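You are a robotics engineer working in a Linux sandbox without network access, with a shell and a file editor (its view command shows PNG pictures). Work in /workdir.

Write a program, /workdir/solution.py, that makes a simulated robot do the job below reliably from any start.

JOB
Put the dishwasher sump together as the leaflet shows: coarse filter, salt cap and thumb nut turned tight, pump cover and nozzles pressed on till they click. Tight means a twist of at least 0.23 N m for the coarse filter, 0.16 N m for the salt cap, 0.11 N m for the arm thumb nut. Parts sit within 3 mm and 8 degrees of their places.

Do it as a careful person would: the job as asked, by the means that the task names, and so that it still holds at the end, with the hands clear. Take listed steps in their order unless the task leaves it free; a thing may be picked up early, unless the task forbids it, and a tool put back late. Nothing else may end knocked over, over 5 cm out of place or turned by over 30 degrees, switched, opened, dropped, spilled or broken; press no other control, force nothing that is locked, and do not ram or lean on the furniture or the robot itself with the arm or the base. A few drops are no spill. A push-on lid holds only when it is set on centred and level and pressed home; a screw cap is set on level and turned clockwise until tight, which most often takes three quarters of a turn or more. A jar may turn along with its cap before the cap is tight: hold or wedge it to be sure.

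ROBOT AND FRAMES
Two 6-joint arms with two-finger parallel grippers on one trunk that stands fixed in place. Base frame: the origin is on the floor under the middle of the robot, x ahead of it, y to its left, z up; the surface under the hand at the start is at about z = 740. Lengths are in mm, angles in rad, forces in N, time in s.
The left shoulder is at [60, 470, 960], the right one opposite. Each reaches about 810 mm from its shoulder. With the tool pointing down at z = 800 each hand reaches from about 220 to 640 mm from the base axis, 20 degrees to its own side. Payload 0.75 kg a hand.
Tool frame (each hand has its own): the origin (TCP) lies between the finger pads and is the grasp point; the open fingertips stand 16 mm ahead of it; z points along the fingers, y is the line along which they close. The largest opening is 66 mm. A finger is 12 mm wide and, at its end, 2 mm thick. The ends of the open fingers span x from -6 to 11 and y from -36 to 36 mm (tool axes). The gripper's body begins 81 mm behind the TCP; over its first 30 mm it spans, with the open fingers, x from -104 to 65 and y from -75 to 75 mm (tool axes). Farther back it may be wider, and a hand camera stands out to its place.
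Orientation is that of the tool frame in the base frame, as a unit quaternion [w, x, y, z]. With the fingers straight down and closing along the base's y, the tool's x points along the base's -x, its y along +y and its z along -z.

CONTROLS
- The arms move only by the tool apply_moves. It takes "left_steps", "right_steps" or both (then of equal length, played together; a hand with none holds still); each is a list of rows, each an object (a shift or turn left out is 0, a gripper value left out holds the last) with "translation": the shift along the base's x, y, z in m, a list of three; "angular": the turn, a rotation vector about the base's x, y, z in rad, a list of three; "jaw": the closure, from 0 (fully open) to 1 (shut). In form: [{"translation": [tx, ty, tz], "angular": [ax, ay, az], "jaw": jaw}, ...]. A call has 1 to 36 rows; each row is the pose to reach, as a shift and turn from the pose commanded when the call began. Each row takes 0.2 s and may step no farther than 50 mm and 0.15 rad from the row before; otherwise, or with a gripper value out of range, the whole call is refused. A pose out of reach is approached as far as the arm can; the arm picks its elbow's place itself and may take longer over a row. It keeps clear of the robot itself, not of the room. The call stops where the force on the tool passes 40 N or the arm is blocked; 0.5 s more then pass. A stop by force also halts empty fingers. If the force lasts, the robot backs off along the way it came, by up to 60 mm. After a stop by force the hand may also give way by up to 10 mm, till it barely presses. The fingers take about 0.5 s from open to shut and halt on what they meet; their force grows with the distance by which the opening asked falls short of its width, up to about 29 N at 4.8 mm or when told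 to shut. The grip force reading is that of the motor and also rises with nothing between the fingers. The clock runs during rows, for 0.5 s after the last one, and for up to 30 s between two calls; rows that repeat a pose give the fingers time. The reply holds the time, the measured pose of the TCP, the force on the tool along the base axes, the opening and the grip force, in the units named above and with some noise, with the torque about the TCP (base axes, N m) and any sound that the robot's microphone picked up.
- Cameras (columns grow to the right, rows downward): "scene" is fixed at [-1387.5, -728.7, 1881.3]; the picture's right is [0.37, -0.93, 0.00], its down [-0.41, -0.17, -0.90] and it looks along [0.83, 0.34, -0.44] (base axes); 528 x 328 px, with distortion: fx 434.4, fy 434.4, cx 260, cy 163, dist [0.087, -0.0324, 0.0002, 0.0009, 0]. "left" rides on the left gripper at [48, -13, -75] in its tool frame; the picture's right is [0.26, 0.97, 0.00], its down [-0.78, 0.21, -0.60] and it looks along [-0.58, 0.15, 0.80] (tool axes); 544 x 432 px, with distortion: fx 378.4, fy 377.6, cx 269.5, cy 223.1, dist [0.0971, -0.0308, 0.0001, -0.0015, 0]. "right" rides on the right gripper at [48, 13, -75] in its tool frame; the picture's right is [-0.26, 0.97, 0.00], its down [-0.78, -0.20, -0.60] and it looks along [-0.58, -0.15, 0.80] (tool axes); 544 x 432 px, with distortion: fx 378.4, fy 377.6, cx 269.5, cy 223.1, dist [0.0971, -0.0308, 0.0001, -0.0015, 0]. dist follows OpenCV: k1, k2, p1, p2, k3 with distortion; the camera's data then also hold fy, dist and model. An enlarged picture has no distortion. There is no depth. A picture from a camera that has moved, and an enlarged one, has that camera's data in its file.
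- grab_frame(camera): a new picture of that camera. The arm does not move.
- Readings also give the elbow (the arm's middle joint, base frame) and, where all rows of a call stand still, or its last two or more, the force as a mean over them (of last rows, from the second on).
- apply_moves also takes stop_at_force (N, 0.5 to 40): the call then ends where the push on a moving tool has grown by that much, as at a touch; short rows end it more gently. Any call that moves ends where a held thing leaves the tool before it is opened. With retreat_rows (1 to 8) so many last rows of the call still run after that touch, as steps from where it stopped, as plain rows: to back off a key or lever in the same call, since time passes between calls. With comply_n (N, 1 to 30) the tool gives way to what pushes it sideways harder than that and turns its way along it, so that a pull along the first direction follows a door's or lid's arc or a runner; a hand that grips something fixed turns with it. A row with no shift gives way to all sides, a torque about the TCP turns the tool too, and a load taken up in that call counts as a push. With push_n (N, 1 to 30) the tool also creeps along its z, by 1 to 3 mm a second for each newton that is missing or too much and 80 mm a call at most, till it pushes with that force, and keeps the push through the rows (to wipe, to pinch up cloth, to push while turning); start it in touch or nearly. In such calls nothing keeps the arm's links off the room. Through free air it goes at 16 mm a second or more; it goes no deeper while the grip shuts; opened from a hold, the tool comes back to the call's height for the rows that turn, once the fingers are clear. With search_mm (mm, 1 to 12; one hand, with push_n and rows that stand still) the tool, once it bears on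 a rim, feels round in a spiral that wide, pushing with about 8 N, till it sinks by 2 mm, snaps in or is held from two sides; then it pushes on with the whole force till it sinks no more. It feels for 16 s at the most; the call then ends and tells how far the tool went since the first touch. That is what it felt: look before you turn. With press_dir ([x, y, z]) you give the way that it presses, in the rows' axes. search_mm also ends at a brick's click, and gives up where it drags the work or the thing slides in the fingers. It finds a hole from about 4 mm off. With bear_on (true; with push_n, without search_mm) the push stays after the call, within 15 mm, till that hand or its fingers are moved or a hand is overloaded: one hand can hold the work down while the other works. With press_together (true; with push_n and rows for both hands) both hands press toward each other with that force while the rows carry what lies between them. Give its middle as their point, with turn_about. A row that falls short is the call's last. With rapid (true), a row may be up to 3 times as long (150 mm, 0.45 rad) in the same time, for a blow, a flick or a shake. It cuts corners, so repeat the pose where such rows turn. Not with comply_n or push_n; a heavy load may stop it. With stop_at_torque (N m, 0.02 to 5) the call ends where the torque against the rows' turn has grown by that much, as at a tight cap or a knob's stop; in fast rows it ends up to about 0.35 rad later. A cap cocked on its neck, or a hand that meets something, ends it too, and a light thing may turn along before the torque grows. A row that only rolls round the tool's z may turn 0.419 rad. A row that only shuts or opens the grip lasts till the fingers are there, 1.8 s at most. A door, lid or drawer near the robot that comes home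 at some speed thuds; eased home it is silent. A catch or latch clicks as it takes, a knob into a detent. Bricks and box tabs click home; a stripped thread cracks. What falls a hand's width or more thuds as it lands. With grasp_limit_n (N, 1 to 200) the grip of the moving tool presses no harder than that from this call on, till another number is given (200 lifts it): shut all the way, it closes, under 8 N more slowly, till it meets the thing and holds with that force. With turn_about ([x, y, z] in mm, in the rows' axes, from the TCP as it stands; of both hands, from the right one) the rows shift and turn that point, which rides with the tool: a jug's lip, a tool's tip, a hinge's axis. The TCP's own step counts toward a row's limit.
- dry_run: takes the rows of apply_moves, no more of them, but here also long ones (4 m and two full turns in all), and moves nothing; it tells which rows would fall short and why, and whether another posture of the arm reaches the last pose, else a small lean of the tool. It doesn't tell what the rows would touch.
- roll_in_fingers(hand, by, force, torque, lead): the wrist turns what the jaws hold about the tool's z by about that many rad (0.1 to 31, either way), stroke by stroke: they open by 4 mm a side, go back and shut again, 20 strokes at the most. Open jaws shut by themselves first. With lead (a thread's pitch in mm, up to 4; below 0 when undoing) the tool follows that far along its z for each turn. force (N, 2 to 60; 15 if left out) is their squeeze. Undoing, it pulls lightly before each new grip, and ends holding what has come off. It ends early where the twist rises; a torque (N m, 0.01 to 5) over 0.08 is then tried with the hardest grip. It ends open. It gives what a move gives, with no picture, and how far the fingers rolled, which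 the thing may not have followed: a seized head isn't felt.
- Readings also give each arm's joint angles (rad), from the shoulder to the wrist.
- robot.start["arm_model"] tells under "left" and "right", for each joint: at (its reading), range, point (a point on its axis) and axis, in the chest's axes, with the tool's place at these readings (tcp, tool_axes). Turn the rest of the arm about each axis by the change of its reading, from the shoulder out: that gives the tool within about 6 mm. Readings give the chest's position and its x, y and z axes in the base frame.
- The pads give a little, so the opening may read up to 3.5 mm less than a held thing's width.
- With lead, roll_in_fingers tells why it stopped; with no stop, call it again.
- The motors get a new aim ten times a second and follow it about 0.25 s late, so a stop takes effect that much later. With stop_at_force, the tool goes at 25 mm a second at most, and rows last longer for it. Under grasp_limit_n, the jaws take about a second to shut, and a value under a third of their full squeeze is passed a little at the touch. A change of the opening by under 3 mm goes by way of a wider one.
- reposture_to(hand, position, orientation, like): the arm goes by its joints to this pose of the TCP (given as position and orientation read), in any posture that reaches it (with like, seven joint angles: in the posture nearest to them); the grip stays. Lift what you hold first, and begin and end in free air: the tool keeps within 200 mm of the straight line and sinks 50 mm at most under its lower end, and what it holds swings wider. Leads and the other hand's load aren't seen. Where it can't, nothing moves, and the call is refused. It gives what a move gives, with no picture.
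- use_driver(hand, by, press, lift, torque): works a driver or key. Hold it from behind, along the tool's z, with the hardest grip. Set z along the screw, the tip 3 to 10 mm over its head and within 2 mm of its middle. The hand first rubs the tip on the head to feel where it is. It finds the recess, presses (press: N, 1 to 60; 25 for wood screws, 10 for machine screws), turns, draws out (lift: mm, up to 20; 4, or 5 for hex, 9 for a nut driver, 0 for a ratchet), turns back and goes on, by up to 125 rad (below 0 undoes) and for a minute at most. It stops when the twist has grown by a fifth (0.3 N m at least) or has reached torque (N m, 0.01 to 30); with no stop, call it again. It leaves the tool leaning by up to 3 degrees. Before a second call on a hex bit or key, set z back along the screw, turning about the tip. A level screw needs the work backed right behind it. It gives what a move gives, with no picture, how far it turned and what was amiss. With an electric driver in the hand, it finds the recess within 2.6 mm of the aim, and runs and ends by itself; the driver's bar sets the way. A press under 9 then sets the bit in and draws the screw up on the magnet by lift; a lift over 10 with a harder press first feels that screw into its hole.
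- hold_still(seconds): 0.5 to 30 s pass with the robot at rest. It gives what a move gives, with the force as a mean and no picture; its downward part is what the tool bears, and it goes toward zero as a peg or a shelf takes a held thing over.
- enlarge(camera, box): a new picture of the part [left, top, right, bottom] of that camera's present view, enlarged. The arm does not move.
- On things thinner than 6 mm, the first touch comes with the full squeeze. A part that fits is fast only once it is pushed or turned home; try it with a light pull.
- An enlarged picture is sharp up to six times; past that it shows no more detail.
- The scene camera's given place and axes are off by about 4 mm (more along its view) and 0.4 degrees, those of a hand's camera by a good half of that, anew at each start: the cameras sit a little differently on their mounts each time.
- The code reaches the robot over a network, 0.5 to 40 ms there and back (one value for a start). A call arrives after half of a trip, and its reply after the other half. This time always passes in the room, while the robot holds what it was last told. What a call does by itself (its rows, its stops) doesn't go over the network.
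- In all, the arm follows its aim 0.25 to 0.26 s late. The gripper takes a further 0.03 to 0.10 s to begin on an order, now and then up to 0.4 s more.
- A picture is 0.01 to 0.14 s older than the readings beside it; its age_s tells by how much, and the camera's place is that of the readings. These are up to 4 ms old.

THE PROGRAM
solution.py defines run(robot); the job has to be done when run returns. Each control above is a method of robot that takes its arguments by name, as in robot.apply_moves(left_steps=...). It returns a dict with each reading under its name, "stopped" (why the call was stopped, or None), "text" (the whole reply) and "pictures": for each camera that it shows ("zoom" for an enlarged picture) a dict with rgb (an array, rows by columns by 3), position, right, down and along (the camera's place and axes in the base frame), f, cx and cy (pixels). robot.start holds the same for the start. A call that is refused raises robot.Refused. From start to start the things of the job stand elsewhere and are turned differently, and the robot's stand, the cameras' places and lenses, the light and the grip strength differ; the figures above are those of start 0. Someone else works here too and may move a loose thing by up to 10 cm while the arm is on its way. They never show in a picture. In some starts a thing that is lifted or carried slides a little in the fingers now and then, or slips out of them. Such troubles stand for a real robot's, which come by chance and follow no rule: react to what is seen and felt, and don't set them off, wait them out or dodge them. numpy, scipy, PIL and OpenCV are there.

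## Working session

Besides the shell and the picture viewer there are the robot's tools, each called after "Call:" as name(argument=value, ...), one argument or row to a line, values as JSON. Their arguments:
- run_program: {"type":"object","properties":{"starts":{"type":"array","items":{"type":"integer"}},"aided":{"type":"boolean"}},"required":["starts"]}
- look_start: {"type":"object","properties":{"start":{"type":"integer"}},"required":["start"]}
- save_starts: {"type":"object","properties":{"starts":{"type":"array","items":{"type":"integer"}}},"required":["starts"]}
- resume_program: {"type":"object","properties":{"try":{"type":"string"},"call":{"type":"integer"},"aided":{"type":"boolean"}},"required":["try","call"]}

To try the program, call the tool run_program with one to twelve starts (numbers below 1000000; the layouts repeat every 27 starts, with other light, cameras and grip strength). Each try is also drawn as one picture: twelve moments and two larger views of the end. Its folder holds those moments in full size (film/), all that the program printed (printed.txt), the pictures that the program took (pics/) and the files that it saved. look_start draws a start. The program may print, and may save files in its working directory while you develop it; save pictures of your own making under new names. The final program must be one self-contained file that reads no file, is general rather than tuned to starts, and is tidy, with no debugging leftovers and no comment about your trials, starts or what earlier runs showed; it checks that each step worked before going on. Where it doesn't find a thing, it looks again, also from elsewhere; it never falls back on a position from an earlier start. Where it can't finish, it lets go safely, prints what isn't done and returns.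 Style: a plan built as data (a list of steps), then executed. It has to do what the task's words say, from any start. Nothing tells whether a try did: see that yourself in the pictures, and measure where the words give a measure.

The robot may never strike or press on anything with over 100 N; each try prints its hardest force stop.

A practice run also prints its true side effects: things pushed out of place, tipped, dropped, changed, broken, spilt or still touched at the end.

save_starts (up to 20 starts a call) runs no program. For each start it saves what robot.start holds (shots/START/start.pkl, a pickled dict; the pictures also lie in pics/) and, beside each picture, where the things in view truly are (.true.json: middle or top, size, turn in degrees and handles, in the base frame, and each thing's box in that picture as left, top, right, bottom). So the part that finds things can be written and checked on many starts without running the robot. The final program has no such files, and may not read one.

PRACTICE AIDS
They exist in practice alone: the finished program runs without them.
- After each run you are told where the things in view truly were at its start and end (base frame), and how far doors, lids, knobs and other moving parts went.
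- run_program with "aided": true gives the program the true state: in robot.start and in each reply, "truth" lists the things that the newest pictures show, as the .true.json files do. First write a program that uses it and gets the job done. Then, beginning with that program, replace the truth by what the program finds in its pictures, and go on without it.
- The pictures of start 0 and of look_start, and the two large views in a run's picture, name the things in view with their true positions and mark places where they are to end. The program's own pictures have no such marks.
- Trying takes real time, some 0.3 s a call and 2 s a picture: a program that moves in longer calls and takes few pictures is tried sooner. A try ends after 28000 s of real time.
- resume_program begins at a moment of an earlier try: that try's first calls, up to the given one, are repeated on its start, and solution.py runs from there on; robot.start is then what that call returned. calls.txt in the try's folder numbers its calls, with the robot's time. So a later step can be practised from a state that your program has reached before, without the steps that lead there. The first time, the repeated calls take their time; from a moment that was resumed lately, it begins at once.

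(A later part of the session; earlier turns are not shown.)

```bash
cd /workdir && cat src/e_world.py src/f_hand.py src/g_eyes.py
```

```text
# ---------------------------------------------------------------- what is known, and how well (a Kalman filter)

def adjoint(frame):
    """Turns a twist given in a frame into the same twist in that frame's parent."""
    axes = frame[:3, :3]
    return np.block([[axes, np.cross(np.eye(3), frame[:3, 3]) @ axes], [np.zeros((3, 3)), axes]])


def covariance(spread, about):
    """The covariance of twists that spread so far along and round the axes of a frame."""
    return adjoint(about) @ np.diag(np.square(spread)) @ adjoint(about).T


class World:
    """The joint errors of both arms and the poses of all things, with their common covariance."""

    def __init__(self):
        self.members, self.doubt = [], np.zeros((0, 0))

    def admit(self, member, spread):
        """Take in a member with six unknowns, and tell where they stand among all."""
        self.members.append(member)
        self.doubt = np.pad(self.doubt, (0, 6))
        slots = slice(len(self.doubt) - 6, len(self.doubt))
        self.loosen(slots, spread)
        return slots

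    def loosen(self, slots, spread, about=np.eye(4)):
        self.doubt[slots, slots] += covariance(spread, about)

    def between(self, base, thing):
        """A thing's pose in another, and how its twist depends on the unknowns."""
        (here, here_slopes), (there, there_slopes) = base.locate(), thing.locate()
        frame = inverse(here) @ there
        return frame, there_slopes - adjoint(inverse(frame)) @ here_slopes

    def learn(self, base, thing, frame, weight, pull=np.zeros(6)):
        """Take in a measure of a thing's pose in another; the weight is its inverse covariance."""
        change = np.zeros(len(self.doubt))
        for _ in range(3):
            expected, slopes = self.between(base, thing)
            gain = self.doubt @ slopes.T @ np.linalg.inv(np.eye(6) + weight @ slopes @ self.doubt @ slopes.T)
            step = gain @ (weight @ (twist_of(inverse(expected) @ frame) + slopes @ change) + pull) - change
            for member in self.members:
                member.correct(step[member.slots])
            change += step
        self.doubt -= gain @ weight @ slopes @ self.doubt
        self.doubt = (self.doubt + self.doubt.T) / 2


class Thing:
    """Something with a pose in its parent: the room (None), a hand or another thing."""

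    def __init__(self, world, name, parent, frame, spread):
        self.world, self.name, self.parent, self.frame = world, name, parent, frame
        self.slots = world.admit(self, spread)

    @property
    def shape(self):
        return SHAPES[self.name]

    def locate(self):
        if self.parent is None:
            frame, slopes = self.frame, np.zeros((6, len(self.world.doubt)))
        else:
            frame, slopes = self.parent.locate()
            frame, slopes = frame @ self.frame, adjoint(inverse(self.frame)) @ slopes
        slopes[:, self.slots] += np.eye(6)
        return frame, slopes

    def pose(self):
        return self.frame if self.parent is None else self.parent.pose() @ self.frame

    def correct(self, twist):
        self.frame = self.frame @ nudge(twist)

    def loosen(self, spread, about=np.eye(4)):
        self.world.loosen(self.slots, spread, about)

    def hand_to(self, parent):
        """From now on it rides with another parent."""
        frame, slopes = self.world.between(parent, self)
        mapping = np.eye(len(self.world.doubt))
        mapping[self.slots] = slopes
        self.parent, self.frame, self.world.doubt = parent, frame, mapping @ self.world.doubt @ mapping.T

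    def put(self, parent, frame, spread, about=np.eye(4)):
        """Forget where it was: it is about here."""
        self.parent, self.frame = parent, frame
        self.world.doubt[self.slots], self.world.doubt[:, self.slots] = 0, 0
        self.loosen(spread, about)

# ---------------------------------------------------------------- one hand: moving it past the joints' friction

DOWN = np.diag([-1.0, 1.0, -1.0])
FULL_OPENING = 66.0
ROLL = np.array([0, 0, 0, 0, 0, 1.0])
STILL, SINKING = np.zeros(6, int), np.array([0, 1, 0, 0, 0, 0])       # the ways that the joints go


def between_poses(start, end, share):
    axes = turn(share * turn_of(end[:3, :3] @ start[:3, :3].T)) @ start[:3, :3]
    return pose(start[:3, 3] + share * (end[:3, 3] - start[:3, 3]), axes)


class Hand:
    """Poses given to and by a hand are true ones; joints are as the motors read them."""

    STIFFNESS = np.array([135, 265, 227, 75, 70, 8.0]) * 1000       # N mm for a radian
    WIGGLE = 0.026

    def __init__(self, robot, world, side):
        self.robot, self.world, self.side = robot, world, side
        self.arm = Arm(side, robot.start)
        self.errors = np.zeros(6)
        self.slots = world.admit(self, np.radians([1.2, 1.0, 1.0, 2.5, 2.0, 2.8]))
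        model = robot.start["arm_model"][side]
        tool = pose(np.add(model["tcp"], robot.start["chest position"]),
                    Rotation.from_matrix(np.transpose(model["tool_axes"])).as_matrix())
        self.whole = Picture(robot.start["pictures"][side])
        self.mount = inverse(tool) @ self.whole.read
        self.camera = Thing(world, "camera", self, self.mount, [1.6, 1.6, 2.5, 0.004, 0.004, 0.004])
        self.trims, self.opening, self.clicked = np.zeros(3), FULL_OPENING, False
        self.held, self.clasp, self.shunned = None, 0.0, []
        self.note(robot.start)
        self.aim = self.joints
        self.reset()

    def locate(self):
        tool, slopes = self.pose(), np.zeros((6, len(self.world.doubt)))
        slopes[:, self.slots] = np.kron(np.eye(2), tool[:3, :3].T) @ self.arm.slopes(self.joints + self.errors)
        return tool, slopes

    def pose(self):
        return self.arm.tool(self.joints + self.errors)

    def correct(self, change):
        self.errors = self.errors + change

    def solve(self, tool):
        return self.arm.solve(tool) - self.errors

    def reaches(self, tool):
        return self.arm.allows(self.solve(tool))

    def note(self, reply):
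        self.reply, self.joints = reply, self.arm.reading(reply)
        self.width = reply[self.side + "_width"]
        self.force = np.array(reply[self.side + "_wrist_force"])
        self.torque = np.array(reply[self.side + "_ft_torque"])

    def reset(self):
        """Give the arm an absolute aim where it stands, so that its commanded pose is known."""
        self.aim = self.joints + self.lag(self.joints, STILL)
        tool = self.arm.tool(self.aim)
        orientation = np.roll(Rotation.from_matrix(tool[:3, :3]).as_quat(), 1)
        try:
            self.note(self.robot.reposture_to(hand=self.side, position=tool[:3, 3].tolist(), orientation=orientation.tolist()))
        except self.robot.Refused:
            self.aim = self.joints

    def lag(self, joints, ways):
        """How far the aim has to lead each joint that goes up (1), down (-1) or stays (0)."""
        lever = np.linalg.norm(self.arm.frames(joints)[5][:2, 3] - self.arm.shoulder[:2]) / 1000
        middle = np.array([0, -0.1 - 2.65 * lever, -0.39, 0, 0, 0])
        half = np.array([0.14, 0.26 + 1.67 * lever, 0.39, 0.04, 0.1, 0])
        return np.radians(middle + ways * half) + self.trims[ways[1]] * np.eye(6)[1]

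    def play(self, aims, openings=None, **options):
        """Send these joint aims as rows, with more rows where they lie far apart. Tell why it stopped, if it did."""
        rows, last = [], self.aim
        for aim, opening in zip(aims, [self.opening] * len(aims) if openings is None else openings):
            steps = np.array([self.arm.slopes(joints) @ (aim - last) for joints in np.linspace(last, aim, 4)])
            count = int((np.linalg.norm(steps.reshape(4, 2, 3), axis=2) / (42, 0.115)).max()) + 1
            rows += [(last + (aim - last) * (k + 1) / count, opening) for k in range(count)]
            last = aim
        while rows:
            start, steps = self.arm.tool(self.aim), []
            while rows and len(steps) < 36 and (not steps or np.linalg.norm(steps[-1]["angular"]) < 2.2):
                self.aim, self.opening = rows.pop(0)
                tool = self.arm.tool(self.aim)
                steps.append({"translation": ((tool[:3, 3] - start[:3, 3]) / 1000).tolist(),
                              "angular": turn_of(tool[:3, :3] @ start[:3, :3].T).tolist(),
                              "jaw": float(np.clip(1 - self.opening / FULL_OPENING, 0, 1))})
            try:
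                self.note(self.robot.apply_moves(**{self.side + "_steps": steps}, **options))
            except self.robot.Refused as refusal:
                self.reset()
                return str(refusal)
            self.clicked |= "heard: snap" in self.reply["text"]
            stopped = self.reply["stopped"] or "out of reach" in self.reply["text"] and "out of reach"
            if stopped:
                self.reset()
                return stopped
        return None

    def lead(self, path, push=0.0, least=7e-4, ways=STILL):
        """The aims that take the joints along a path, with a push downward (N), and the ways they last go."""
        aims, mark = [], self.joints
        for joints in path:
            moved = abs(joints - mark) > least
            ways, mark = np.where(moved, np.sign(joints - mark), ways).astype(int), np.where(moved, joints, mark)
            if not aims:
                aims.append(self.joints + self.lag(self.joints, ways) + self.pushing(self.joints, push))
            aims.append(joints + self.lag(joints, ways) + self.pushing(joints, push))
        return aims, ways

    def pushing(self, joints, force):
        """How far the aim has to lead the joints for that push downward (N)."""
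        return -force * self.arm.slopes(joints)[2] / self.STIFFNESS

    def wiggled(self, aims):
        """The robot lets its joints' aims stray until the tool's turn is half a degree off; a roll clears that."""
        aims = [*aims, aims[-1]]
        return [aim + self.WIGGLE * ROLL * ((len(aims) - k + 1) % 2) for k, aim in enumerate(aims)]

    def follow(self, path, rest=1):
        """Go along a path of joints in free air, and learn from the miss in height how large the friction is."""
        aims, ways = self.lead(path)
        aims = self.wiggled(aims)
        stopped = self.play(aims + aims[-1:] * rest)
        if rest and not stopped:
            rise = self.arm.slopes(self.joints)[2]
            self.trims[ways[1]] += 0.3 * np.clip(rise @ (path[-1] - self.joints), -3, 3) / rise[1]
        return stopped

    def line(self, tool, step, start=None):
        start = self.pose() if start is None else start
        count = int(math.dist(start[:3, 3], tool[:3, 3]) / step) + 1
        return [self.solve(between_poses(start, tool, (k + 1) / count)) for k in range(count)]

    def glide(self, tool, step=12.0, rest=1):
        return self.follow(self.line(tool, step), rest)

    def steer(self, path, push=0.0, rest=1, **options):
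        """Go along a path with the aim leading the joints as it does now, and a further push downward (N)."""
        lead = self.aim - self.joints
        aims = self.wiggled([joints + lead + self.pushing(joints, push) for joints in path])
        return self.play(aims + aims[-1:] * rest, **options)

    def centred(self, joints, tool, point):
        """These joints, with the light wrist turned so that a point of the tool is over its place in a pose."""
        frame, slopes = self.arm.tool(joints + self.errors), self.arm.slopes(joints + self.errors)[:, 3:]
        shifts = slopes[:2] + np.cross(slopes[3:].T, frame[:3, :3] @ point).T[:2]
        wanted = np.r_[(carry(tool, point) - carry(frame, point))[:2], 20 * turn_of(tool[:3, :3] @ frame[:3, :3].T)]
        return joints + np.r_[0, 0, 0, np.linalg.lstsq(np.vstack([shifts, 20 * slopes[3:]]), wanted, rcond=None)[0]]

    def lower(self, tool, point, tolerance, tries):
        """Come down to a pose from just above, with a point of the tool kept over its place."""
        slack = (self.joints + self.lag(self.joints, SINKING) - self.aim)[1]
        if slack > 0.006:
            self.play([self.aim + (slack - 0.002) * SINKING] * 2)
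        for _ in range(tries):
            miss = carry(tool, point) - carry(self.pose(), point)
            trace("lower", miss=miss)
            drop = min(0.0, max(miss[2], 0.6 * miss[2] - 1.5))
            joints = self.solve(shifted(self.pose(), drop * UP))
            if miss[2] > -1 and np.linalg.norm(miss[:2]) < tolerance or not np.isfinite(joints).all():
                return
            joints = self.centred(joints, tool, point)
            if self.steer([(self.joints + joints) / 2, joints][int(drop > -5):]):
                return

    def enter(self, tool, point, rim, level):
        """Creep down by the shoulder alone, the wrist keeping a point over its place, past a rim to a level.
        Tell whether it got there."""
        due = carry(self.pose(), point)[2]
        while True:
            height = carry(self.pose(), point)[2]
            trace("enter", over=height - level, behind=height - due, force=self.force, miss=(carry(tool, point) - carry(self.pose(), point))[:2])
            if height <= level or height - due > (7 if height < rim + 2.5 else 14) or self.clicked:
                return height <= level or self.clicked
            step = -2.5 * SINKING / self.arm.slopes(self.joints)[2, 1]
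            due -= 2.5
            if self.steer([self.centred(self.joints + step / 2, tool, point) + step / 2]):
                return False

    def sink(self, point, floor, patience):
        """Go straight down till a point of the tool is as low as the floor, or trails its aim by the patience (mm)."""
        first, lead, asked = self.pose(), self.aim - self.joints, 0.0
        while True:
            height = carry(self.pose(), point)[2]
            behind = asked - (carry(first, point)[2] - height)
            trace("sink", over=height - floor, behind=behind, force=self.force, aside=(carry(self.pose(), point) - carry(first, point))[:2])
            if height <= floor or behind > patience or self.clicked:
                return
            asked += np.clip(height - floor - behind, 3.5, 14)
            aim = self.solve(shifted(first, -asked * UP)) + lead
            if not np.isfinite(aim).all() or self.play(self.wiggled([aim]) + [aim]):
                return

    def relax(self):
        """Stop pushing."""
        self.play([self.joints + self.lag(self.joints, STILL)] * 2)

    def hold(self, thing):
        """Count a thing as held from now on."""
        if thing.parent is not self:
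            thing.hand_to(self)
        self.held, self.clasp, self.clicked = thing, self.width, False

    @property
    def robbed(self):
        """Whether what it held is gone from between the fingers."""
        return self.held is not None and self.width < self.clasp - 4

    def grip(self, opening, rows=3, **options):
        self.play([self.aim] * rows, [opening] * rows, **options)

    def look(self, box=None):
        """A new picture from this hand, whole or enlarged; it also tells where the joints are just now."""
        if box is None:
            picture = self.whole = Picture(self.robot.grab_frame(camera=self.side)["pictures"][self.side])
        else:
            picture = Picture(self.robot.enlarge(camera=self.side, box=box)["pictures"]["zoom"])
        self.joints = self.arm.solve(picture.read @ inverse(self.mount))
        return picture

# ---------------------------------------------------------------- measuring things in the hands' pictures

TABLE = 740.0
NUDGED = np.array([2.5, 2.5, 0, 0, 0, 0.03])                # how far a thing on the table may have moved unseen
SLID = np.array([1.5, 1.5, 1.5, 0.05, 0.05, 0.05])          # the same for one in the fingers, or just let go of
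SPUN = np.array([0.2, 0.2, 0.1, 0.005, 0.005, 0.08])        # and for the spray arm on its spindle
EXACT = np.array([0.2, 0.2, 0.3, 0.003, 0.003, 0.02])


class Trouble(Exception):
    """Something did not work."""


class Lost(Trouble):
    """A thing is not where it was thought to be."""

    def __init__(self, thing):
        super().__init__(f"the {thing.name} is not where it was")
        self.thing = thing


class Eyes:
    """Keeps the things seen so far and measures them anew."""

    def __init__(self, world):
        self.world, self.things = world, []
        self.table = Thing(world, "table", None, pose((0, 0, TABLE)), [0, 0, 0.5, 0, 0, 0])

    def named(self, name):
        return [thing for thing in self.things if thing.name == name]

    def forget(self, thing):
        self.things = [other for other in self.things if other is not thing]

    @staticmethod
    def fingers(hand):
        """The shapes of a hand's own fingers, with their poses in its camera."""
        return [(shape(hand.width), inverse(hand.camera.frame)) for shape in (finger_shape, knuckle_shape)]

    def scenery(self, hand, shape, frame, but=None):
        """The fingers and the things that may hide a shape or lie behind it, with their poses in the camera."""
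        found, view = self.fingers(hand), inverse(hand.camera.pose())
        middle = carry(frame, shape.middle)
        for thing in self.things:
            there = view @ thing.pose()
            centres = np.array([middle, carry(there, thing.shape.middle)])
            sizes = np.arcsin(np.minimum(np.array([shape.radius, thing.shape.radius]) / np.linalg.norm(centres, axis=1), 1))
            if thing is not but and math.acos(min(1.0, unit(centres[0]) @ unit(centres[1]))) < sizes.sum():
                found.append((thing.shape, there))
        return found

    @staticmethod
    def floor(picture, shape, frame):
        """The covariance of a fit's twists that no number of edges takes away, since the shapes are not exact."""
        middle = carry(frame, shape.middle)
        distance = np.linalg.norm(middle)
        blur = 0.04 + 0.2 * distance / picture.focal[0]
        way = frame[:3, :3].T @ middle / distance
        floor = np.diag(np.square([blur] * 3 + [2 * blur / shape.radius + 0.012 * (shape.radius < 70)] * 3))
        floor[:3, :3] += np.outer(way, way) * (2 * blur * distance / shape.radius) ** 2
        return adjoint(pose(shape.middle)) @ floor @ adjoint(pose(shape.middle)).T

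    def measure(self, hand, picture, thing, slack=np.zeros(6)):
        """Fit a thing in a picture. It may have moved by the slack (six twists) since it was last known."""
        frame, slopes = self.world.between(hand.camera, thing)
        doubt = slopes @ self.world.doubt @ slopes.T + np.diag(np.square(slack)) + self.floor(picture, thing.shape, frame)
        return fit_shape(picture, thing.shape, frame, doubt, self.scenery(hand, thing.shape, frame, thing))

    def accept(self, hand, picture, thing, fit, slack):
        """Take a fit in. The thing counts as moved where the fit is not to be explained otherwise."""
        soften = np.linalg.inv(np.eye(6) + fit.weight @ self.floor(picture, thing.shape, fit.frame))
        weight, pull = soften @ fit.weight, soften @ fit.pull
        expected, slopes = self.world.between(hand.camera, thing)
        doubt, urge = slopes @ self.world.doubt @ slopes.T, weight @ twist_of(inverse(expected) @ fit.frame) + pull
        still, moved = (urge @ spread @ np.linalg.solve(np.eye(6) + weight @ spread, urge)
                        for spread in (doubt, doubt + np.diag(np.square(slack))))
        thing.loosen(np.multiply(slack, 1 if moved - still > 10 else 0.03))
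        self.world.learn(hand.camera, thing, fit.frame, weight, pull)
        return moved - still

    def sight(self, hand, picture, thing, slack=np.zeros(6), enough=0.42):
        """Measure a thing and take that in, if enough of its edges are there. Tell whether they are;
        None if too little of it is in view to tell."""
        fit = self.measure(hand, picture, thing, slack)
        seen = fit.share >= enough and fit.count >= 12
        surprise = self.accept(hand, picture, thing, fit, slack) if seen else 0
        trace("sight", hand=hand, picture=picture, thing=thing, fit=fit, seen=seen, surprise=surprise)
        return seen or (None if fit.count < 40 else False)

    def sight_mount(self, hand, picture, base):
        """Measure what a part goes on, and what that sits on in turn."""
        mounted = base.parent is not self.table
        if mounted:
            self.sight(hand, picture, base.parent, NUDGED)
        if self.sight(hand, picture, base, SPUN if mounted else NUDGED) is False:
            raise Lost(base)

    def sight_turned(self, hand, picture, thing, pivot, angles, slack):
        """Measure a thing that may have turned by any of these angles about the z axis of a pivot in its parent."""
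        start, options = thing.frame, []
        for angle in sorted(np.radians(angles), key=abs):
            thing.frame = pivot @ pose(yaw=angle) @ inverse(pivot) @ start
            fit = self.measure(hand, picture, thing, slack)
            options.append((fit.share - 0.02 * abs(angle) - 3 / (fit.count + 1), thing.frame))
            if options[-1][0] > 0.7:
                break
        merit, frame = max(options, key=lambda option: option[0])
        thing.frame = start
        if merit < 0.48:
            return False
        thing.put(thing.parent, frame, slack)
        return self.sight(hand, picture, thing)

    def sight_spun(self, hand, picture, thing):
        return self.sight_turned(hand, picture, thing, thing.frame, range(-90, 90, 9), SPUN)

    def zoom(self, hand, thing, margin=1.5):
        """An enlarged picture of a thing, or the whole view if its middle is not in it."""
        whole = hand.whole
        middle = carry(inverse(hand.camera.pose()) @ thing.pose(), thing.shape.middle)
        if middle[2] < 20 or not whole.holds(whole.project(middle)):
            return hand.look()
        half = np.clip(margin * thing.shape.radius * whole.focal[0] / middle[2], 45, whole.size[1] / 2) * whole.size / whole.size[1]
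        centre = np.clip(whole.project(middle), half, whole.size - half)
        return hand.look([int(round(value)) for value in (*(centre - half), *(centre + half))])

    def sight_fingers(self, hand, picture):
        """The dark fingers against what lies behind them tell how the camera sits on its mount."""
        shape, knuckles = finger_shape(hand.width), knuckle_shape(hand.width)
        prior, slopes = self.world.between(hand.camera, hand)
        frame, stiffness = prior, np.linalg.inv(slopes @ self.world.doubt @ slopes.T)
        for reach in (22, 14, 8, 5, 3):
            outline = Outline(picture, shape, frame, [(knuckles, frame)])
            outline.select(~outline.known)
            inside = cast_all([(shape, frame)], picture.rays(outline.pixels() + outline.normals))[2] >= 0
            outline.change, outline.known = np.where(inside[:, None], -1.0, 1.0) * np.ones(3), np.ones(len(inside), bool)
            fit = outline.adjust(reach, prior, stiffness)
            frame = fit.frame
        trace("fingers", hand=hand, picture=picture, fit=fit)
        if fit.share > 0.5:
            soften = np.linalg.inv(np.eye(6) + fit.weight @ np.diag(np.square([0.2, 0.15, 0.3, 0.003, 0.003, 0.003])))
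            self.world.learn(hand.camera, hand, fit.frame, soften @ fit.weight, soften @ fit.pull)
        return fit.share > 0.5
```

```bash
cd /workdir && cat src/h_room.py src/i_work.py src/j_route.py
```

```text
# ---------------------------------------------------------------- where there is room for a hand

def box_points(xs, ys, zs, spacing=13.0):
    return np.array(list(itertools.product(*[np.linspace(low, high, int((high - low) / spacing) + 2)
                                             for low, high in (xs, ys, zs)])))


@cache
def hand_points(side, opening):
    """Points all over a hand (tool frame), and what share of a margin each needs."""
    points, aside = [], -13 if side == "left" else 13
    for share in (0, 0.06, 0.14, 0.25, 0.4, 0.6, 0.8, 1):
        for x, y, sign in itertools.product((-2.5 - 19.5 * share, 3.4, 9 + 12 * share), (5.5 * share, 2.3 + 25 * share), (-1, 1)):
            points.append((x, sign * (opening / 2 + y), 16 - 58 * share))
    for sign in (-1, 1):
        points.extend(box_points((-28, 32), (opening / 2 + 3, opening / 2 + 28), (-62, -50), 16) * (1, sign, 1))
    points = np.vstack([points, box_points((-25, 25), (-75, 75), (-94, -81)),
                        box_points((30, 66), (aside - 20, aside + 20), (-95, -70), 19),
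                        box_points((-104, -25), (-23, 23), (-125, -90), 18),
                        box_points((-35, 35), (-45, 45), (-190, -110), 31)])
    return points, np.clip(0.15 + (16 - points[:, 2]) / 90, 0, 1)


class Room:
    """A map of the heights over the table, grown by a number of margins."""

    CELL, CORNER, SIZE = 2.0, np.array([100.0, -640.0]), (420, 640)
    MARGINS = np.array([0.0, 2, 4, 6, 10, 14, 20])
    FRONT, TOP = 175, 900          # of the robot's own stand

    def __init__(self, fixed, solids):
        heights = fixed.copy()
        for shape, frame in solids:
            points = carry(frame, shape.relief)
            np.maximum.at(heights, self.cells(points), points[:, 2].astype(np.float32))
        self.grown = np.array([cv2.dilate(heights, self.disc(margin)) + margin / 2 for margin in self.MARGINS])

    @classmethod
    def disc(cls, radius):
        steps = np.arange(-int(radius / cls.CELL), int(radius / cls.CELL) + 1) * cls.CELL
        return (np.hypot(steps, steps[:, None]) <= radius + 0.5).astype(np.uint8)

    @classmethod
    def cells(cls, points):
        index = np.round((points[..., :2] - cls.CORNER) / cls.CELL).astype(int)
        return index[..., 0].clip(0, cls.SIZE[0] - 1), index[..., 1].clip(0, cls.SIZE[1] - 1)

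    def clearance(self, points, shares=1.0):
        """The margin (mm, up to 20) that all these points keep; below 0 where they are inside something."""
        over = points[:, 2] - self.grown[(slice(None), *self.cells(points))]
        margins = np.where(over[0] > 0, self.MARGINS[(over > 0).sum(0) - 1] + 1, np.maximum(over[0], -20))
        return min(20.0, np.where(margins > 0, margins / shares, margins).min())

    def hand_clearance(self, hand, joints, cloud, lift=0.0):
        """The margin of a hand's points, from the robot's stand too, and of its forearm."""
        frames, read = hand.arm.frames(joints + hand.errors), carry(hand.arm.tool(joints), cloud[0])
        bone = np.vstack([np.linspace(frames[2][:3, 3], frames[4][:3, 3], 11), frames[5][:3, 3]])
        forearm = bone[:, None] + 42 * unit(np.array([(0, 0, -1.0), (1, 0, -0.6), (-1, 0, -0.6), (0, 1, -0.6), (0, -1, -0.6)]))
        return min(self.clearance(carry(frames[-1], cloud[0]) + lift * UP, cloud[1]), self.clearance(forearm.reshape(-1, 3)),
                   2 * (read[read[:, 2] < self.TOP, 0].min(initial=1e3) - self.FRONT))

# ---------------------------------------------------------------- moving about the table

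class Cell:
    """The robot at its table."""

    def __init__(self, robot):
        self.robot, self.world = robot, World()
        self.eyes = Eyes(self.world)
        self.hands = [Hand(robot, self.world, side) for side in ("left", "right")]
        self.fixed = np.full(Room.SIZE, TABLE - 1, np.float32)

    def solids(self, *without):
        without = (*without, *(hand.held for hand in self.hands))
        return [(thing.shape, thing.pose()) for thing in self.eyes.things if thing not in without]

    def room(self, *without):
        return Room(self.fixed, self.solids(*without))

    @staticmethod
    def cloud(hand):
        """The points of a hand and of what it holds."""
        points, shares = hand_points(hand.side, round(max(hand.width, hand.opening)))
        if hand.held:
            load = carry(hand.held.frame, hand.held.shape.skeleton)
            points, shares = np.vstack([points, load]), np.r_[shares, np.ones(len(load))]
        return points, np.maximum(shares, 0.7)

    @staticmethod
    def raised(hand, joints, height):
        """The joints for the same tool at that height, drawn toward the shoulder where it doesn't reach."""
        tool = hand.arm.tool(joints + hand.errors)
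        inward = unit((hand.arm.shoulder - tool[:3, 3]) * (1, 1, 0))
        for back in range(0, 200, 3):
            lifted = hand.solve(shifted(tool, max(0, height - tool[2, 3]) * UP + back * inward))
            if hand.arm.allows(lifted) or not back and height <= tool[2, 3]:
                return lifted
        return joints

    def rise(self, hand, height):
        start = hand.pose()[2, 3]
        steps = np.linspace(0, height, int(height / 9) + 2)[1:]
        self.check(hand, hand.follow([self.raised(hand, hand.joints, start + step) for step in steps]))

    @staticmethod
    def check(hand, stopped):
        if hand.robbed:
            raise Lost(hand.held)
        if stopped:
            raise Trouble(f"the {hand.side} arm was stopped: {stopped}")

    def travel(self, hand, tool, rest=3):
        """Park the other hand, then go to a pose."""
        other = self.hands[hand is self.hands[0]]
        self.park(other)
        self.go(hand, tool, rest)

    def go(self, hand, tool, rest):
        """Go up as far as needed, over, and down to a pose."""
        room, cloud, goal = self.room(), self.cloud(hand), hand.solve(tool)
        if not np.isfinite(goal).all():
            raise Trouble(f"the {hand.side} hand doesn't reach")
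        heights = hand.pose()[2, 3], tool[2, 3]
        for level in np.arange(min(heights), max(*heights, 1000) + 20, 15):
            first, last = self.raised(hand, hand.joints, level), self.raised(hand, goal, level)
            over = np.linspace(first, last, int(max(abs(last - first) / (0.03, 0.04, 0.05, 0.1, 0.1, 0.15))) + 2)
            if all(room.hand_clearance(hand, joints, cloud) >= 15 for joints in over):
                break
        up = [self.raised(hand, hand.joints, height) for height in np.arange(level, heights[0] + 1, -28)[::-1]]
        down = [self.raised(hand, goal, height) for height in np.arange(level, heights[1] + 1, -28)]
        stopped = hand.follow([*up, *down, goal], rest)
        trace("travel", hand=hand, level=level, tool=tool)
        self.check(hand, stopped)

    def park(self, hand):
        tool = pose((330, math.copysign(420, hand.arm.shoulder[1]), 1080), DOWN)
        if math.dist(hand.pose()[:3, 3], tool[:3, 3]) > 50:
            self.go(hand, tool, rest=0)

    def vantage(self, hand, target, distance, azimuth, tilt=0.0):
        """A clear pose, as near as can be to the given one, from which the camera sees a point above the fingers."""
        room, cloud = self.room(), self.cloud(hand)
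        radial = math.atan2(*(target - hand.arm.shoulder)[1::-1])
        azimuth = radial if azimuth is None else azimuth
        options = itertools.product((0, 30, 60, 100, 150, 220), (0, 0.3, 0.6, 1), np.arange(-0.3, 1.0, 0.1))
        for farther, swing, lean in sorted(options, key=lambda o: o[0] / 150 + o[1] + abs(o[2] - tilt)):
            axes = turn(UP * (azimuth + swing * wrap(radial - azimuth))) @ turn((0, -lean, 0)) @ DOWN
            eye = pose(axes=axes) @ hand.camera.frame
            tool = pose(target - carry(eye, (distance + farther) * unit(np.array([0, -0.28, 1]))), axes)
            if hand.reaches(tool) and room.hand_clearance(hand, hand.solve(tool), cloud) >= 15:
                return tool
        raise Trouble(f"the {hand.side} hand has no place to look from")

    def overlook(self, hand, eye, target):
        """A clear pose with the camera at this place, or nearer to the shoulder, and the target above the fingers."""
        room, cloud = self.room(), self.cloud(hand)
        sight = turn((math.atan(0.2), 0, 0))
        for back in range(0, 300, 15):
            place = eye + back * unit((hand.arm.shoulder - eye) * (1, 1, 0))
            along = unit(target - place)
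            right = unit(np.cross(along, (0, 1, 0)))
            options = []
            for roll in np.radians(np.arange(0, 360, 15)):
                axes = np.c_[right, np.cross(along, right), along] @ turn(UP * roll) @ sight.T
                tool = pose(place, axes) @ inverse(hand.camera.frame)
                joints = hand.solve(tool)
                if hand.arm.allows(joints) and abs(joints[3]) < 1.3 and room.hand_clearance(hand, joints, cloud) >= 15:
                    options.append((abs(joints[5]) + 2 * abs(joints[3]), tool))
            if options:
                return min(options, key=lambda option: option[0])[1]
        raise Trouble(f"the {hand.side} hand has no place to look from")

    def nearest(self, thing):
        return min(self.hands, key=lambda hand: math.dist(hand.arm.shoulder, thing.pose()[:3, 3]))

    def view(self, hand, thing, azimuth=None, tilt=0.0):
        """Go where a thing is seen from near by."""
        distance = np.clip(3 * thing.shape.radius, 135, 230)
        self.travel(hand, self.vantage(hand, carry(thing.pose(), thing.shape.middle), distance, azimuth, tilt))

    def inspect(self, hand, thing, slack, azimuth=None, tilt=0.0):
        self.view(hand, thing, azimuth, tilt)
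        return self.eyes.sight(hand, self.eyes.zoom(hand, thing), thing, slack)

# ---------------------------------------------------------------- choosing hand and grip

TILTS = np.radians(np.arange(0, 58, 3))
ALL_ROUND = tuple(np.radians(np.arange(-180, 180, 10)))


@dataclass(frozen=True)
class Grip:
    """Where the fingers take a part."""

    size: tuple                 # of what they hold: its diameter, or its length and thickness
    tips: float                 # height of the fingertips over the part's foot
    highest: float = 0.0        # the same, where the part is only fetched
    at: tuple = (0, 0)
    ways: tuple = ALL_ROUND     # the directions in the part toward which the tool may lean
    period: float = 1e-9        # the turn after which the part fits again

    def tool(self, way, tilt):
        """The tool's pose in the part when it leans that way by that much."""
        tip = 3.4 + 3 * min(tilt / 0.45, 1)
        axes = turn(UP * way) @ turn((0, -tilt, 0)) @ DOWN
        return pose((*self.at, self.tips + (8.4 - tip) * math.sin(tilt)), axes) @ pose((-tip, 0, -15.65))

    def width(self, way):
        return self.size[0] if len(self.size) == 1 else abs(heading(way)[1::-1]) @ self.size

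    def opening(self, way):
        return min(FULL_OPENING, round(self.width(way)) + 12)


@dataclass(frozen=True)
class Leg:
    """One carry: who takes the part and how, and where it is set down (on its seat if there is no spot)."""

    merit: float
    hand: Hand
    tilt: float
    way: float
    yaw: float                  # of the part in its seat or spot
    spot: np.ndarray = None


def free_spots(room, shape, hands, period):
    """Free places for a part on the table, the roomiest and nearest to the hands first."""
    free = cv2.distanceTransform((room.grown[0] < TABLE).astype(np.uint8), cv2.DIST_L2, 5) * Room.CELL
    yaws = np.arange(0, period if shape.radius > 60 else 0.1, math.pi / 6)
    found, chosen = [], []
    for x, y, yaw in itertools.product(range(295, 520, 15), range(-240, 241, 15), yaws):
        spot = pose((x, y, TABLE), yaw=yaw)
        points = carry(spot, shape.relief[::7])
        gap = free[Room.cells(points)].min()
        if gap > 12 and points[:, 0].min() > 270:
            stretch = max(math.dist((x, y), hand.arm.shoulder[:2]) for hand in hands)
            found.append((min(gap, 45) - 0.2 * max(0, stretch - 570), spot))
    for _, spot in sorted(found, key=lambda item: -item[0]):
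        if len(chosen) < 4 + 3 * len(yaws) and all(
                np.linalg.norm(twist_of(inverse(other) @ spot) / (45, 45, 1, 1, 1, 0.4)) > 1 for other in chosen):
            chosen.append(spot)
    return chosen


class Router:
    """Finds the best way to carry a part to its seat: at one go, or by a spot on the table where it changes hands.
    Merits are 0 at best."""

    CHANGE, HOPELESS = 7.0, -70.0

    def __init__(self, hands, room, grip):
        self.hands, self.room, self.grip = hands, room, grip

    def margin(self, hand, joints, way):
        return self.room.hand_clearance(hand, joints, hand_points(hand.side, self.grip.opening(way)), lift=2.0)

    def rate(self, hand, frame, way, tilt, hover):
        """How well a hand can come down from that much higher to its grip on a part at this pose."""
        tool = frame @ self.grip.tool(way, tilt)
        joints = hand.solve(tool)
        above = hand.solve(shifted(tool, hover * UP)) if hand.arm.allows(joints) else joints
        if not hand.arm.allows(above):
            return -math.inf
        margin, elbow = self.margin(hand, joints, way), min(joints[2], above[2])
        return (min(margin - 14, 0) - 3 * max(0, 5 - margin) - 0.8 * abs(joints[5]) - 2 * abs(joints[3])
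                - 16 * max(0, 0.85 - elbow) - sum(12 for failed in hand.shunned if abs(joints - failed).max() < 0.35))

    def ratings(self, frame, hover=25, tilt_cost=2):
        """For each hand, the rating of each tilt and way with the part at this pose."""
        return {hand: np.array([[self.rate(hand, frame, way, tilt, hover) - tilt_cost * tilt * (1 + tilt)
                                 for way in self.grip.ways] for tilt in TILTS]) for hand in self.hands}

    def seat_ratings(self, seat, entry):
        return self.ratings(seat, entry + 22, 10)

    @staticmethod
    def best(ratings):
        return max(table.max() for table in ratings.values())

    def leg(self, here, there, spot=None):
        ways, legs = np.array(self.grip.ways), []
        yaws = ways - ways[:, None]
        fits = abs(wrap(yaws, self.grip.period)) < 1e-6
        for hand in self.hands:
            merits = np.where(fits, here[hand][:, :, None] + there[hand][:, None], -np.inf)
            tilt, first, second = np.unravel_index(merits.argmax(), merits.shape)
            legs.append(Leg(merits.max(), hand, TILTS[tilt], ways[first], yaws[first, second], spot))
        return max(legs, key=lambda leg: leg.merit)

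    def first_leg(self, thing, there, direct=True):
        """The first leg of the best route to a seat with these ratings; its merit is that of the whole route."""
        here = self.ratings(thing.pose())
        best = self.leg(here, there)
        if not direct:
            best = replace(best, merit=-math.inf)
        hopeful = self.best(here) + self.best(there) - self.CHANGE > best.merit
        for spot in free_spots(self.room, thing.shape, self.hands, self.grip.period) if hopeful else ():
            between = self.ratings(spot)
            first = self.leg(here, between, spot)
            merit = first.merit + self.leg(between, there).merit - self.CHANGE
            if merit > best.merit:
                best = replace(first, merit=merit)
        return best

    def stroke_length(self, hand, axis, tool):
        """How far (rad) a hand at this pose can turn clockwise round an upright axis."""
        for angle in np.arange(0.05, 5, 0.1):
            joints = hand.solve(axis @ pose(yaw=-angle) @ inverse(axis) @ tool)
            if not hand.arm.allows(joints) or joints[2] < 0.62 or self.margin(hand, joints, 0) < 4:
                break
        return max(0.0, angle - 0.1)

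    def best_stroke(self, frame):
        """The hand, tilt and way from which a part at this pose can be turned farthest."""
        legs = []
        for hand, ratings in self.ratings(frame, 22, 0).items():
            for tilt, row in zip(TILTS, ratings):
                good = row > -17
                for k in np.flatnonzero(good & ~np.roll(good, -1)):
                    length = self.stroke_length(hand, frame, frame @ self.grip.tool(self.grip.ways[k], tilt))
                    legs.append(Leg(math.log(min(length, 3) + 1e-3) - 1.5 * tilt, hand, tilt, self.grip.ways[k], -length))
        return max(legs, key=lambda leg: leg.merit, default=None)
```

```bash
cd /workdir && cat src/k_skills.py; cat dev/dbg.py dev/z0.py dev/zs.py dev/ed.py dev/st.py
```

```text
# ---------------------------------------------------------------- taking, setting, pressing, turning

FINGERTIPS = np.array([3.0, 0, 15])


class Skills:
    """What a hand can do with a part."""

    def __init__(self, cell):
        self.cell, self.eyes = cell, cell.eyes

    def close_on(self, thing, grip, leg, look=True):
        """Come down over a thing and shut the fingers on it."""
        hand = leg.hand
        hand.opening = grip.opening(leg.way)
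        hover = min(45, max(14, thing.shape.skeleton[:, 2].max() - grip.tips + 7))
        self.cell.travel(hand, shifted(thing.pose() @ grip.tool(leg.way, leg.tilt), hover * UP), rest=1)
        if look and not self.eyes.sight(hand, self.eyes.zoom(hand, thing), thing, NUDGED, 0.3):
            raise Lost(thing)
        tool = thing.pose() @ grip.tool(leg.way, leg.tilt)
        hand.lower(tool, FINGERTIPS, 1.0, 5)
        miss = carry(tool, FINGERTIPS) - carry(hand.pose(), FINGERTIPS)
        if np.linalg.norm(miss[:2]) > 3.5 or miss[2] < -3.5:
            hand.shunned.append(hand.solve(tool))
            raise Trouble(f"the fingers did not get down round the {thing.name}")
        hand.grip(0.0, 4)
        trace("shut", hand=hand, thing=thing, width=hand.width, expected=grip.width(leg.way), miss=miss)
        if abs(hand.width - grip.width(leg.way) + 0.8) > 3:
            raise Lost(thing)

    def take(self, thing, grip, leg):
        hand = leg.hand
        hand.opening = grip.opening(leg.way)
        if not self.cell.inspect(hand, thing, NUDGED, yaw_of(thing.pose()) + leg.way, leg.tilt):
            raise Lost(thing)
        self.close_on(thing, grip, leg)
        contact = pose((*grip.at, grip.tips + 2), yaw=leg.way)
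        frame = inverse(hand.pose()) @ thing.pose()
        frame[1, 3] -= (frame @ contact)[1, 3]
        thing.put(hand, frame, [1.0, 0.15, 0.7, 0.012, 0.03, 0.02], contact)
        hand.hold(thing)
        self.cell.rise(hand, 25)
        self.check_hold(hand)
        trace("held", thing=thing, change=deg(twist_of(inverse(frame @ contact) @ thing.frame @ contact)))

    def check_hold(self, hand):
        """Feel and see that the part is still between the fingers, and how it sits there."""
        thing, picture = hand.held, self.eyes.zoom(hand, hand.held, 1.25)
        if hand.robbed:
            raise Lost(thing)
        if self.eyes.sight(hand, picture, thing, SLID, 0.35) is False:
            pivot = pose(FINGERTIPS - 3 * UP, turn((-math.pi / 2, 0, 0)))
            self.eyes.sight_turned(hand, picture, thing, pivot, range(-60, 61, 10), SLID)

    def let_go(self, hand, parent):
        thing = hand.held
        hand.relax()
        thing.hand_to(parent)
        thing.loosen([0.7, 0.7, 1.5, 0.02, 0.02, 0.02])
        hand.held, hand.clicked = None, False
        hand.grip(min(FULL_OPENING, hand.clasp + 10))
        self.cell.rise(hand, 25)

    def set_down(self, hand, spot):
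        """Stand the held part on the table, without pressing: a light part would spring away."""
        thing = hand.held
        self.cell.travel(hand, shifted(spot @ inverse(thing.frame), 16 * UP), rest=1)
        self.check_hold(hand)
        goal = shifted(spot @ inverse(thing.frame), 6 * UP)
        hand.lower(goal, thing.frame[:3, 3], 3.0, 2)
        hand.enter(goal, thing.frame[:3, 3], TABLE, TABLE + 1.8)
        self.let_go(hand, self.eyes.table)
        x, y, _ = thing.frame[:3, 3]
        thing.put(self.eyes.table, pose((x, y, 0), yaw=yaw_of(thing.frame)), [2, 2, 0.05, 0.001, 0.001, 0.04])

    def put_away(self, hand):
        """Stand the held part on the roomiest spot that the hand reaches as it holds it."""
        room, cloud, options = self.cell.room(), self.cell.cloud(hand), []
        for spot, yaw in itertools.product(free_spots(room, hand.held.shape, [hand], math.pi), ALL_ROUND):
            tool = spot @ pose(yaw=yaw) @ inverse(hand.held.frame)
            if hand.reaches(tool) and hand.reaches(shifted(tool, 30 * UP)):
                joints = hand.solve(tool)
                options.append((room.hand_clearance(hand, joints, cloud, 4) - abs(joints[5]), spot @ pose(yaw=yaw)))
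        if not options:
            raise Trouble(f"there is no room to put the {hand.held.name} down")
        self.set_down(hand, max(options, key=lambda option: option[0])[1])

    def insert(self, hand, step, base, yaw):
        """Bring the held part over its seat and let it down, or press it on. Tell how far over the seat it ends."""
        thing, seat, entry = hand.held, pose(step.seat, yaw=yaw), step.entry

        def tool(height, aside=(0, 0, 0)):
            return shifted(base.pose() @ seat, height * UP + aside) @ inverse(thing.frame)

        upright, wanted = thing.frame, hand.solve(tool(0))
        for attempt, stray in enumerate((0, 0, 1.3, 1.3, 1.3, 2.5, 2.5)):
            for _ in range(2):
                self.cell.travel(hand, tool(entry + 19))
                self.eyes.sight_mount(hand, hand.look(), base)
                self.check_hold(hand)
                if thing.frame[:3, 2] @ upright[:3, 2] < math.cos(0.22):
                    raise Trouble(f"the {thing.name} has tipped in the fingers")
                if np.linalg.norm(turn_of(inverse(hand.pose()) @ tool(0))) < 0.03:
                    break
            goal = tool(entry + 5, stray * heading(2.1 * attempt))
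            floor, foot = (base.pose() @ seat)[2, 3], thing.frame[:3, 3]
            hand.lower(goal, foot, 0.8, 4)
            if attempt and step.click: hand.look(); trace("truth", thing=thing)
            entered = hand.enter(goal, foot, floor + entry, floor + max(entry - 3.5, 1.5))
            if entered and entry:
                hand.sink(foot, floor + min(-1, step.leeway - 1.5), 7)
            trace("entered", thing=thing, entered=entered, entry=entry, clicked=hand.clicked,
                  off=deg(twist_of(inverse(base.pose() @ seat) @ thing.pose())))
            over = thing.pose()[2, 3] - floor
            if hand.clicked or entered and (over < step.leeway or attempt > 2) and (not step.click or self.press(hand)):
                return over
            hand.look(); trace("truth", thing=thing)
            self.cell.rise(hand, 12)
        hand.shunned.append(wanted)
        raise Trouble(f"the {thing.name} does not go on")

    @staticmethod
    def press(hand):
        """Push the held part down, harder and harder, till it clicks."""
        for _ in range(7):
            if hand.clicked or hand.steer([hand.joints], 3.0):
                break
            trace("press", clicked=hand.clicked, force=hand.force, z=hand.held.pose()[2, 3])
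        return hand.clicked

    @staticmethod
    def stroke(hand, axis, length, shift, twist, felt):
        """Turn the held part clockwise about an upright axis that shifts so far meanwhile, adding to the twists felt.
        Tell whether it got tight."""
        start, ways = inverse(axis) @ hand.pose(), SINKING
        for angle in np.linspace(0, length, max(4, int(length / 0.2)) + 1)[1:]:
            joints = hand.solve(axis @ pose(shift * angle / length - 0.4 * angle * UP, yaw=-angle) @ start)
            if not np.isfinite(joints).all():
                break
            aims, ways = hand.lead([joints], 2.0, 0.006, ways)
            if hand.play(aims[1:]):
                break
            along = hand.pose()[:3, 2]
            felt.append(hand.torque @ along / along[2])
            trace("turn", angle=math.degrees(angle), felt=felt[-1])
            rise = np.subtract(felt[-3:], np.median([0] * 5 + felt[:-3]))
            if angle > 0.35 and len(rise) == 3 and rise.mean() > twist + 0.09 and rise.min() > 0.7 * twist:
                return True
        return False

    def tighten(self, thing, base, middle, grip, twist):
        """Turn a part, stroke by stroke, till it is felt to be tight in two strokes running. Tell the last hand."""
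        router = Router(self.cell.hands, self.cell.room(thing), grip)
        felt, tight, home = {hand: [] for hand in self.cell.hands}, 0, carry(base.pose(), (*middle, 0))
        for _ in range(32):
            hand = thing.parent
            if hand is base:
                leg = router.best_stroke(thing.pose())
                if leg is None:
                    break
                hand, length = leg.hand, -leg.yaw
                self.close_on(thing, grip, leg, look=False)
                hand.hold(thing)
            else:
                length = router.stroke_length(hand, pose(thing.pose()[:3, 3]), hand.pose())
            axis = pose((*carry(base.pose(), (*middle, 0))[:2], thing.pose()[2, 3]))
            trace("stroke", hand=hand, thing=thing, height=axis[2, 3] - TABLE)
            back = np.clip(0.3 * (home - axis[:3, 3]) * (1, 1, 0), -1.2, 1.2)
            tight = tight + 1 if self.stroke(hand, axis, max(length, 0.3), back, twist, felt[hand]) else 0
            self.let_go(hand, base)
            thing.put(base, pose((*middle, thing.frame[2, 3]), yaw=yaw_of(thing.frame)), [0.2, 0.2, 1.5, 0.003, 0.003, 0.1])
            whole = hand.look()
            self.eyes.sight(hand, whole, base, NUDGED)
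            self.eyes.sight(hand, whole, thing)
            trace("truth", thing=thing)
            if tight == 2:
                return hand
        raise Trouble(f"the {thing.name} does not get tight")

    def swing(self, thing, grip, leg, angle):
        """Turn a thing on its seat by an angle."""
        hand, base, seat = leg.hand, thing.parent, thing.frame
        self.close_on(thing, grip, leg, look=False)
        axis = pose(thing.pose()[:3, 3])
        hand.hold(thing)
        start = inverse(axis) @ hand.pose()
        path = [hand.solve(axis @ pose(yaw=yaw) @ start) for yaw in np.linspace(0, angle, int(abs(angle) / 0.06) + 3)[1:]]
        hand.follow(list(itertools.takewhile(lambda joints: np.isfinite(joints).all(), path)) or [hand.joints])
        self.let_go(hand, base)
        thing.put(base, pose(seat[:3, 3], yaw=yaw_of(thing.frame)), SPUN)

    def drag(self, thing, grip, leg, shift):
        """Slide a thing over the table."""
        hand = leg.hand
        self.close_on(thing, grip, leg, look=False)
        hand.hold(thing)
        goal = shifted(hand.pose(), shift)
        stopped = hand.glide(goal, 4)
        for _ in range(4):
            miss = (goal[:3, 3] - hand.pose()[:3, 3]) * (1, 1, 0)
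            trace("drag", miss=miss, F=hand.force, lag=np.degrees(hand.aim - hand.joints))
            if stopped or miss @ unit(shift) < 3:
                break
            stopped = hand.steer(hand.line(shifted(hand.pose(), 0.8 * miss), 4))
        self.let_go(hand, self.eyes.table)
        x, y, _ = thing.frame[:3, 3]
        thing.put(self.eyes.table, pose((x, y, 0), yaw=yaw_of(thing.frame)), [4, 4, 0.05, 0.001, 0.001, 0.1], pose((*grip.at, 0)))
        if not self.cell.inspect(hand, thing, NUDGED, yaw_of(thing.pose()) + leg.way, leg.tilt):
            raise Lost(thing)

import pickle, time as _time
_T0 = _time.time(); _PICS = []
def _draw(pic, things, scale=1.5):
    im = cv2.resize(pic.raw[:, :, ::-1], None, fx=scale, fy=scale, interpolation=cv2.INTER_CUBIC)
    for k, (sh, fr) in enumerate(things):
        o = Outline(pic, sh, fr, [t for j, t in enumerate(things) if j != k], spacing=4)
        if len(o.points):
            for u in (o.pixels() + .5) * scale - .5: cv2.circle(im, tuple(np.round(u * 8).astype(int)), 5, (0, 0, 255) if k else (255, 0, 255), -1, cv2.LINE_AA, 3)
    return im
_LOG = []
def say(*a):
    line = ' '.join(np.array2string(x, precision=2, suppress_small=True, max_line_width=300) if isinstance(x, np.ndarray) else f'{x:.2f}' if isinstance(x, float) else str(x) for x in a)
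    _LOG.append(f'[{len(_REC.log) - 1}] ' + line)
def deg(t): return np.asarray(t) * [1, 1, 1, 57.3, 57.3, 57.3]
def trace(tag, **k):
    if tag == 'sight':
        fit, hand, thing = k['fit'], k['hand'], k['thing']
        say('sight', hand.side, thing.name, k['seen'], fit.share, fit.count, 'f', int(k['picture'].focal[0]), 'sur', int(k['surprise']), deg(twist_of(thing.frame)))
        _REC.log[-1][2].setdefault('fits', []).append((thing.name, fit.frame, inverse(hand.camera.frame), hand.width))
    elif tag == 'truth':
        for t in _REC.log[-1][2].get('truth', []):
            if TRUE_NAMES.get(t['name'], t['name']) in (k['thing'].name, 'sump', 'spray arm'): say('truth', t['name'], t['centre'], t['foot_top_z'], t['yaw'], t['tilt'])
    elif 'leg' in k: l = k['leg']; say(tag, k['thing'].name, l.hand.side, 'merit', l.merit, 'tilt,way,yaw', np.degrees([l.tilt, l.way, l.yaw]), None if l.spot is None else l.spot[:2, 3])
    elif tag == 'step': keep((k['job'], k['k']), PLAN[k['k']].part)
    elif tag == 'view': v = k['view']; _REC.log[-1][2]['survey'] = (v.hand.side, v.joints, v.width)
    elif tag == 'obstacles': say(tag, [(*np.round(m).astype(int).tolist(), int(r), int(h)) for m, r, h in k['found']])
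    elif tag == 'fingers': say('fingers', k['hand'].side, k['fit'].share)
    elif tag == 'travel': say('travel', k['hand'].side, k['level'], 'miss', k['hand'].pose()[:3, 3] - k['tool'][:3, 3])
    else: say(tag, *[y for n, x in k.items() for y in (n, x.side if isinstance(x, Hand) else x.name if isinstance(x, Thing) else x)])
class Recorder:
    def __init__(s, robot):
        global _REC
        s._r, s.start, s.Refused, s.log = robot, robot.start, robot.Refused, [('start', {}, robot.start)]; _REC = s
    def __getattr__(s, name):
        if name.startswith('__'): raise AttributeError(name)
        def call(**kw):
            if len(s.log) > 1900 or _time.time() - _T0 > 5400: raise SystemError('LIMIT')
            out = getattr(s._r, name)(**kw); kept = dict(out); kept['pictures'] = {}
            for cam, p in out.get('pictures', {}).items():
                q = kept['pictures'][cam] = dict(p); data = cv2.imencode('.png', np.asarray(q.pop('rgb')))[1].tobytes()
                with open('shots.bin', 'ab') as f: q['at'] = (f.tell(), len(data)); f.write(data)
            s.log.append((name, kw, kept))
            if 'left_width' in out:
                for line in out['text'].split('\n'):
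                    if not line.startswith(('time', 'left_', 'right_', 'left joints', 'right joints', 'chest', 'head pan', 'stops so', 'stopped in', 'heard: snap')): say('TEXT', line)
            if out.get('stopped'): say('STOPPED', out['stopped'])
            return out
        return call
    def save(s):
        pickle.dump(s.log, open('log.pkl', 'wb')); open('trace.txt', 'w').write('\n'.join(_LOG) + '\n')
TRUE_NAMES = {'dishwasher sump': 'sump', 'sump seal': 'seal', 'pump impeller': 'impeller', 'arm thumb nut': 'thumb nut'}
def from_truth(cell, truth):
    for t in truth:
        name = TRUE_NAMES.get(t['name'], t['name']); c = np.array([*t['centre'][:2], t['foot_top_z'][0] - 740])
        if name in SHAPES:
            if not any(x.name == name and ('nozzle' not in name or math.dist(x.frame[:3, 3], c) < 20) for x in cell.eyes.things):
                cell.eyes.things.append(Thing(cell.world, name, cell.eyes.table, pose(c, yaw=math.radians(t['yaw'])), [4, 4, 0.05, 0.001, 0.001, 0.03]))
        else:
            g = np.mgrid[-.5:.5:60j, -.5:.5:60j, :1].reshape(3, -1).T * t['size']; p = carry(pose(c, yaw=math.radians(t['yaw'])), g)
            np.maximum.at(cell.fixed, Room.cells(p), np.float32(t['foot_top_z'][1]))

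class _P(pickle.Pickler):
    def persistent_id(s, o):
        if isinstance(o, Recorder): return 'robot'
        if isinstance(o, type) and o.__module__ == Cell.__module__: return o.__name__
class _U(pickle.Unpickler):
    def persistent_load(s, k): return _REC if k == 'robot' else globals()[k]
def keep(obj, tag=''):
    n = len(_REC.log) - 1; say('KEEP', tag)
    with open(f'state_{n}.pkl', 'wb') as f: _P(f, 2).dump(obj)
def resume(run, n):
    import glob
    return _U(open(glob.glob(f'/workdir/runs/{run}*/state_{n}.pkl')[0], 'rb')).load()

_run = run
def run(robot):
    r = Recorder(robot)
    try: _run(r)
    except Exception:
        import traceback; say(traceback.format_exc()); print(traceback.format_exc()[-300:])
    import resource; print('calls', len(r.log), 'min', int((_time.time()-_T0)/60), 'cpu', int(_time.process_time()), 'MB', resource.getrusage(0).ru_maxrss//1024, 'troubles', [l.split('what ')[-1] for l in _LOG if 'TROUBLE' in l])
    r.save()

def run(robot):
    r = Recorder(robot)
    try:
        job = Job(r); job.finder.survey(); job.withdraw(); keep((job, -1))
    except Exception:
        import traceback; say(traceback.format_exc()); print(traceback.format_exc()[-300:])
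    print('calls', len(r.log), len(job.eyes.things))
    r.save()
def sub(path, old, new):
    s=open(path).read(); assert s.count(old)==1,(path,old[:60],s.count(old)); open(path,'w').write(s.replace(old,new))
def between(path, a, b, new):
    s=open(path).read(); i=s.index(a); j=s.index(b,i) if b else len(s); open(path,'w').write(s[:i]+new+s[j:])
exec(open('/workdir/dev/lib.py').read())
class Rob:
    class Refused(Exception):pass
class _U(pickle.Unpickler):
    def persistent_load(s,k): return Rob() if k=='robot' else globals()[k]
Lost.__init__=lambda s,t:None
def deg(t): return np.asarray(t)*[1,1,1,57.3,57.3,57.3]
def state(run,n=None):
    fs=sorted(glob.glob(f'/workdir/runs/{run}/state_*.pkl'),key=lambda f:int(f.split('_')[-1][:-4]))
    f=[f for f in fs if n is None or int(f.split('_')[-1][:-4])<=n][-1]
    return _U(open(f,'rb')).load()
def at(job,L,i):
    (cam,d),=L[i][2]['pictures'].items();side=L[i][1]['camera'];hand=[h for h in job.cell.hands if h.side==side][0]
    p=Picture(d);hand.joints=hand.arm.solve(p.read@inverse(hand.mount));hand.width=[o[side+'_width'] for _,_,o in L[:i+1] if side+'_width' in o][-1]
    return hand,p
def show(job,hand,p,thing,frame=None,scale=1.5):
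    fr=job.cell.world.between(hand.camera,thing)[0] if frame is None else frame
    return draw(p,[(thing.shape,fr)],job.eyes.scenery(hand,thing.shape,fr,thing),scale=scale)
```

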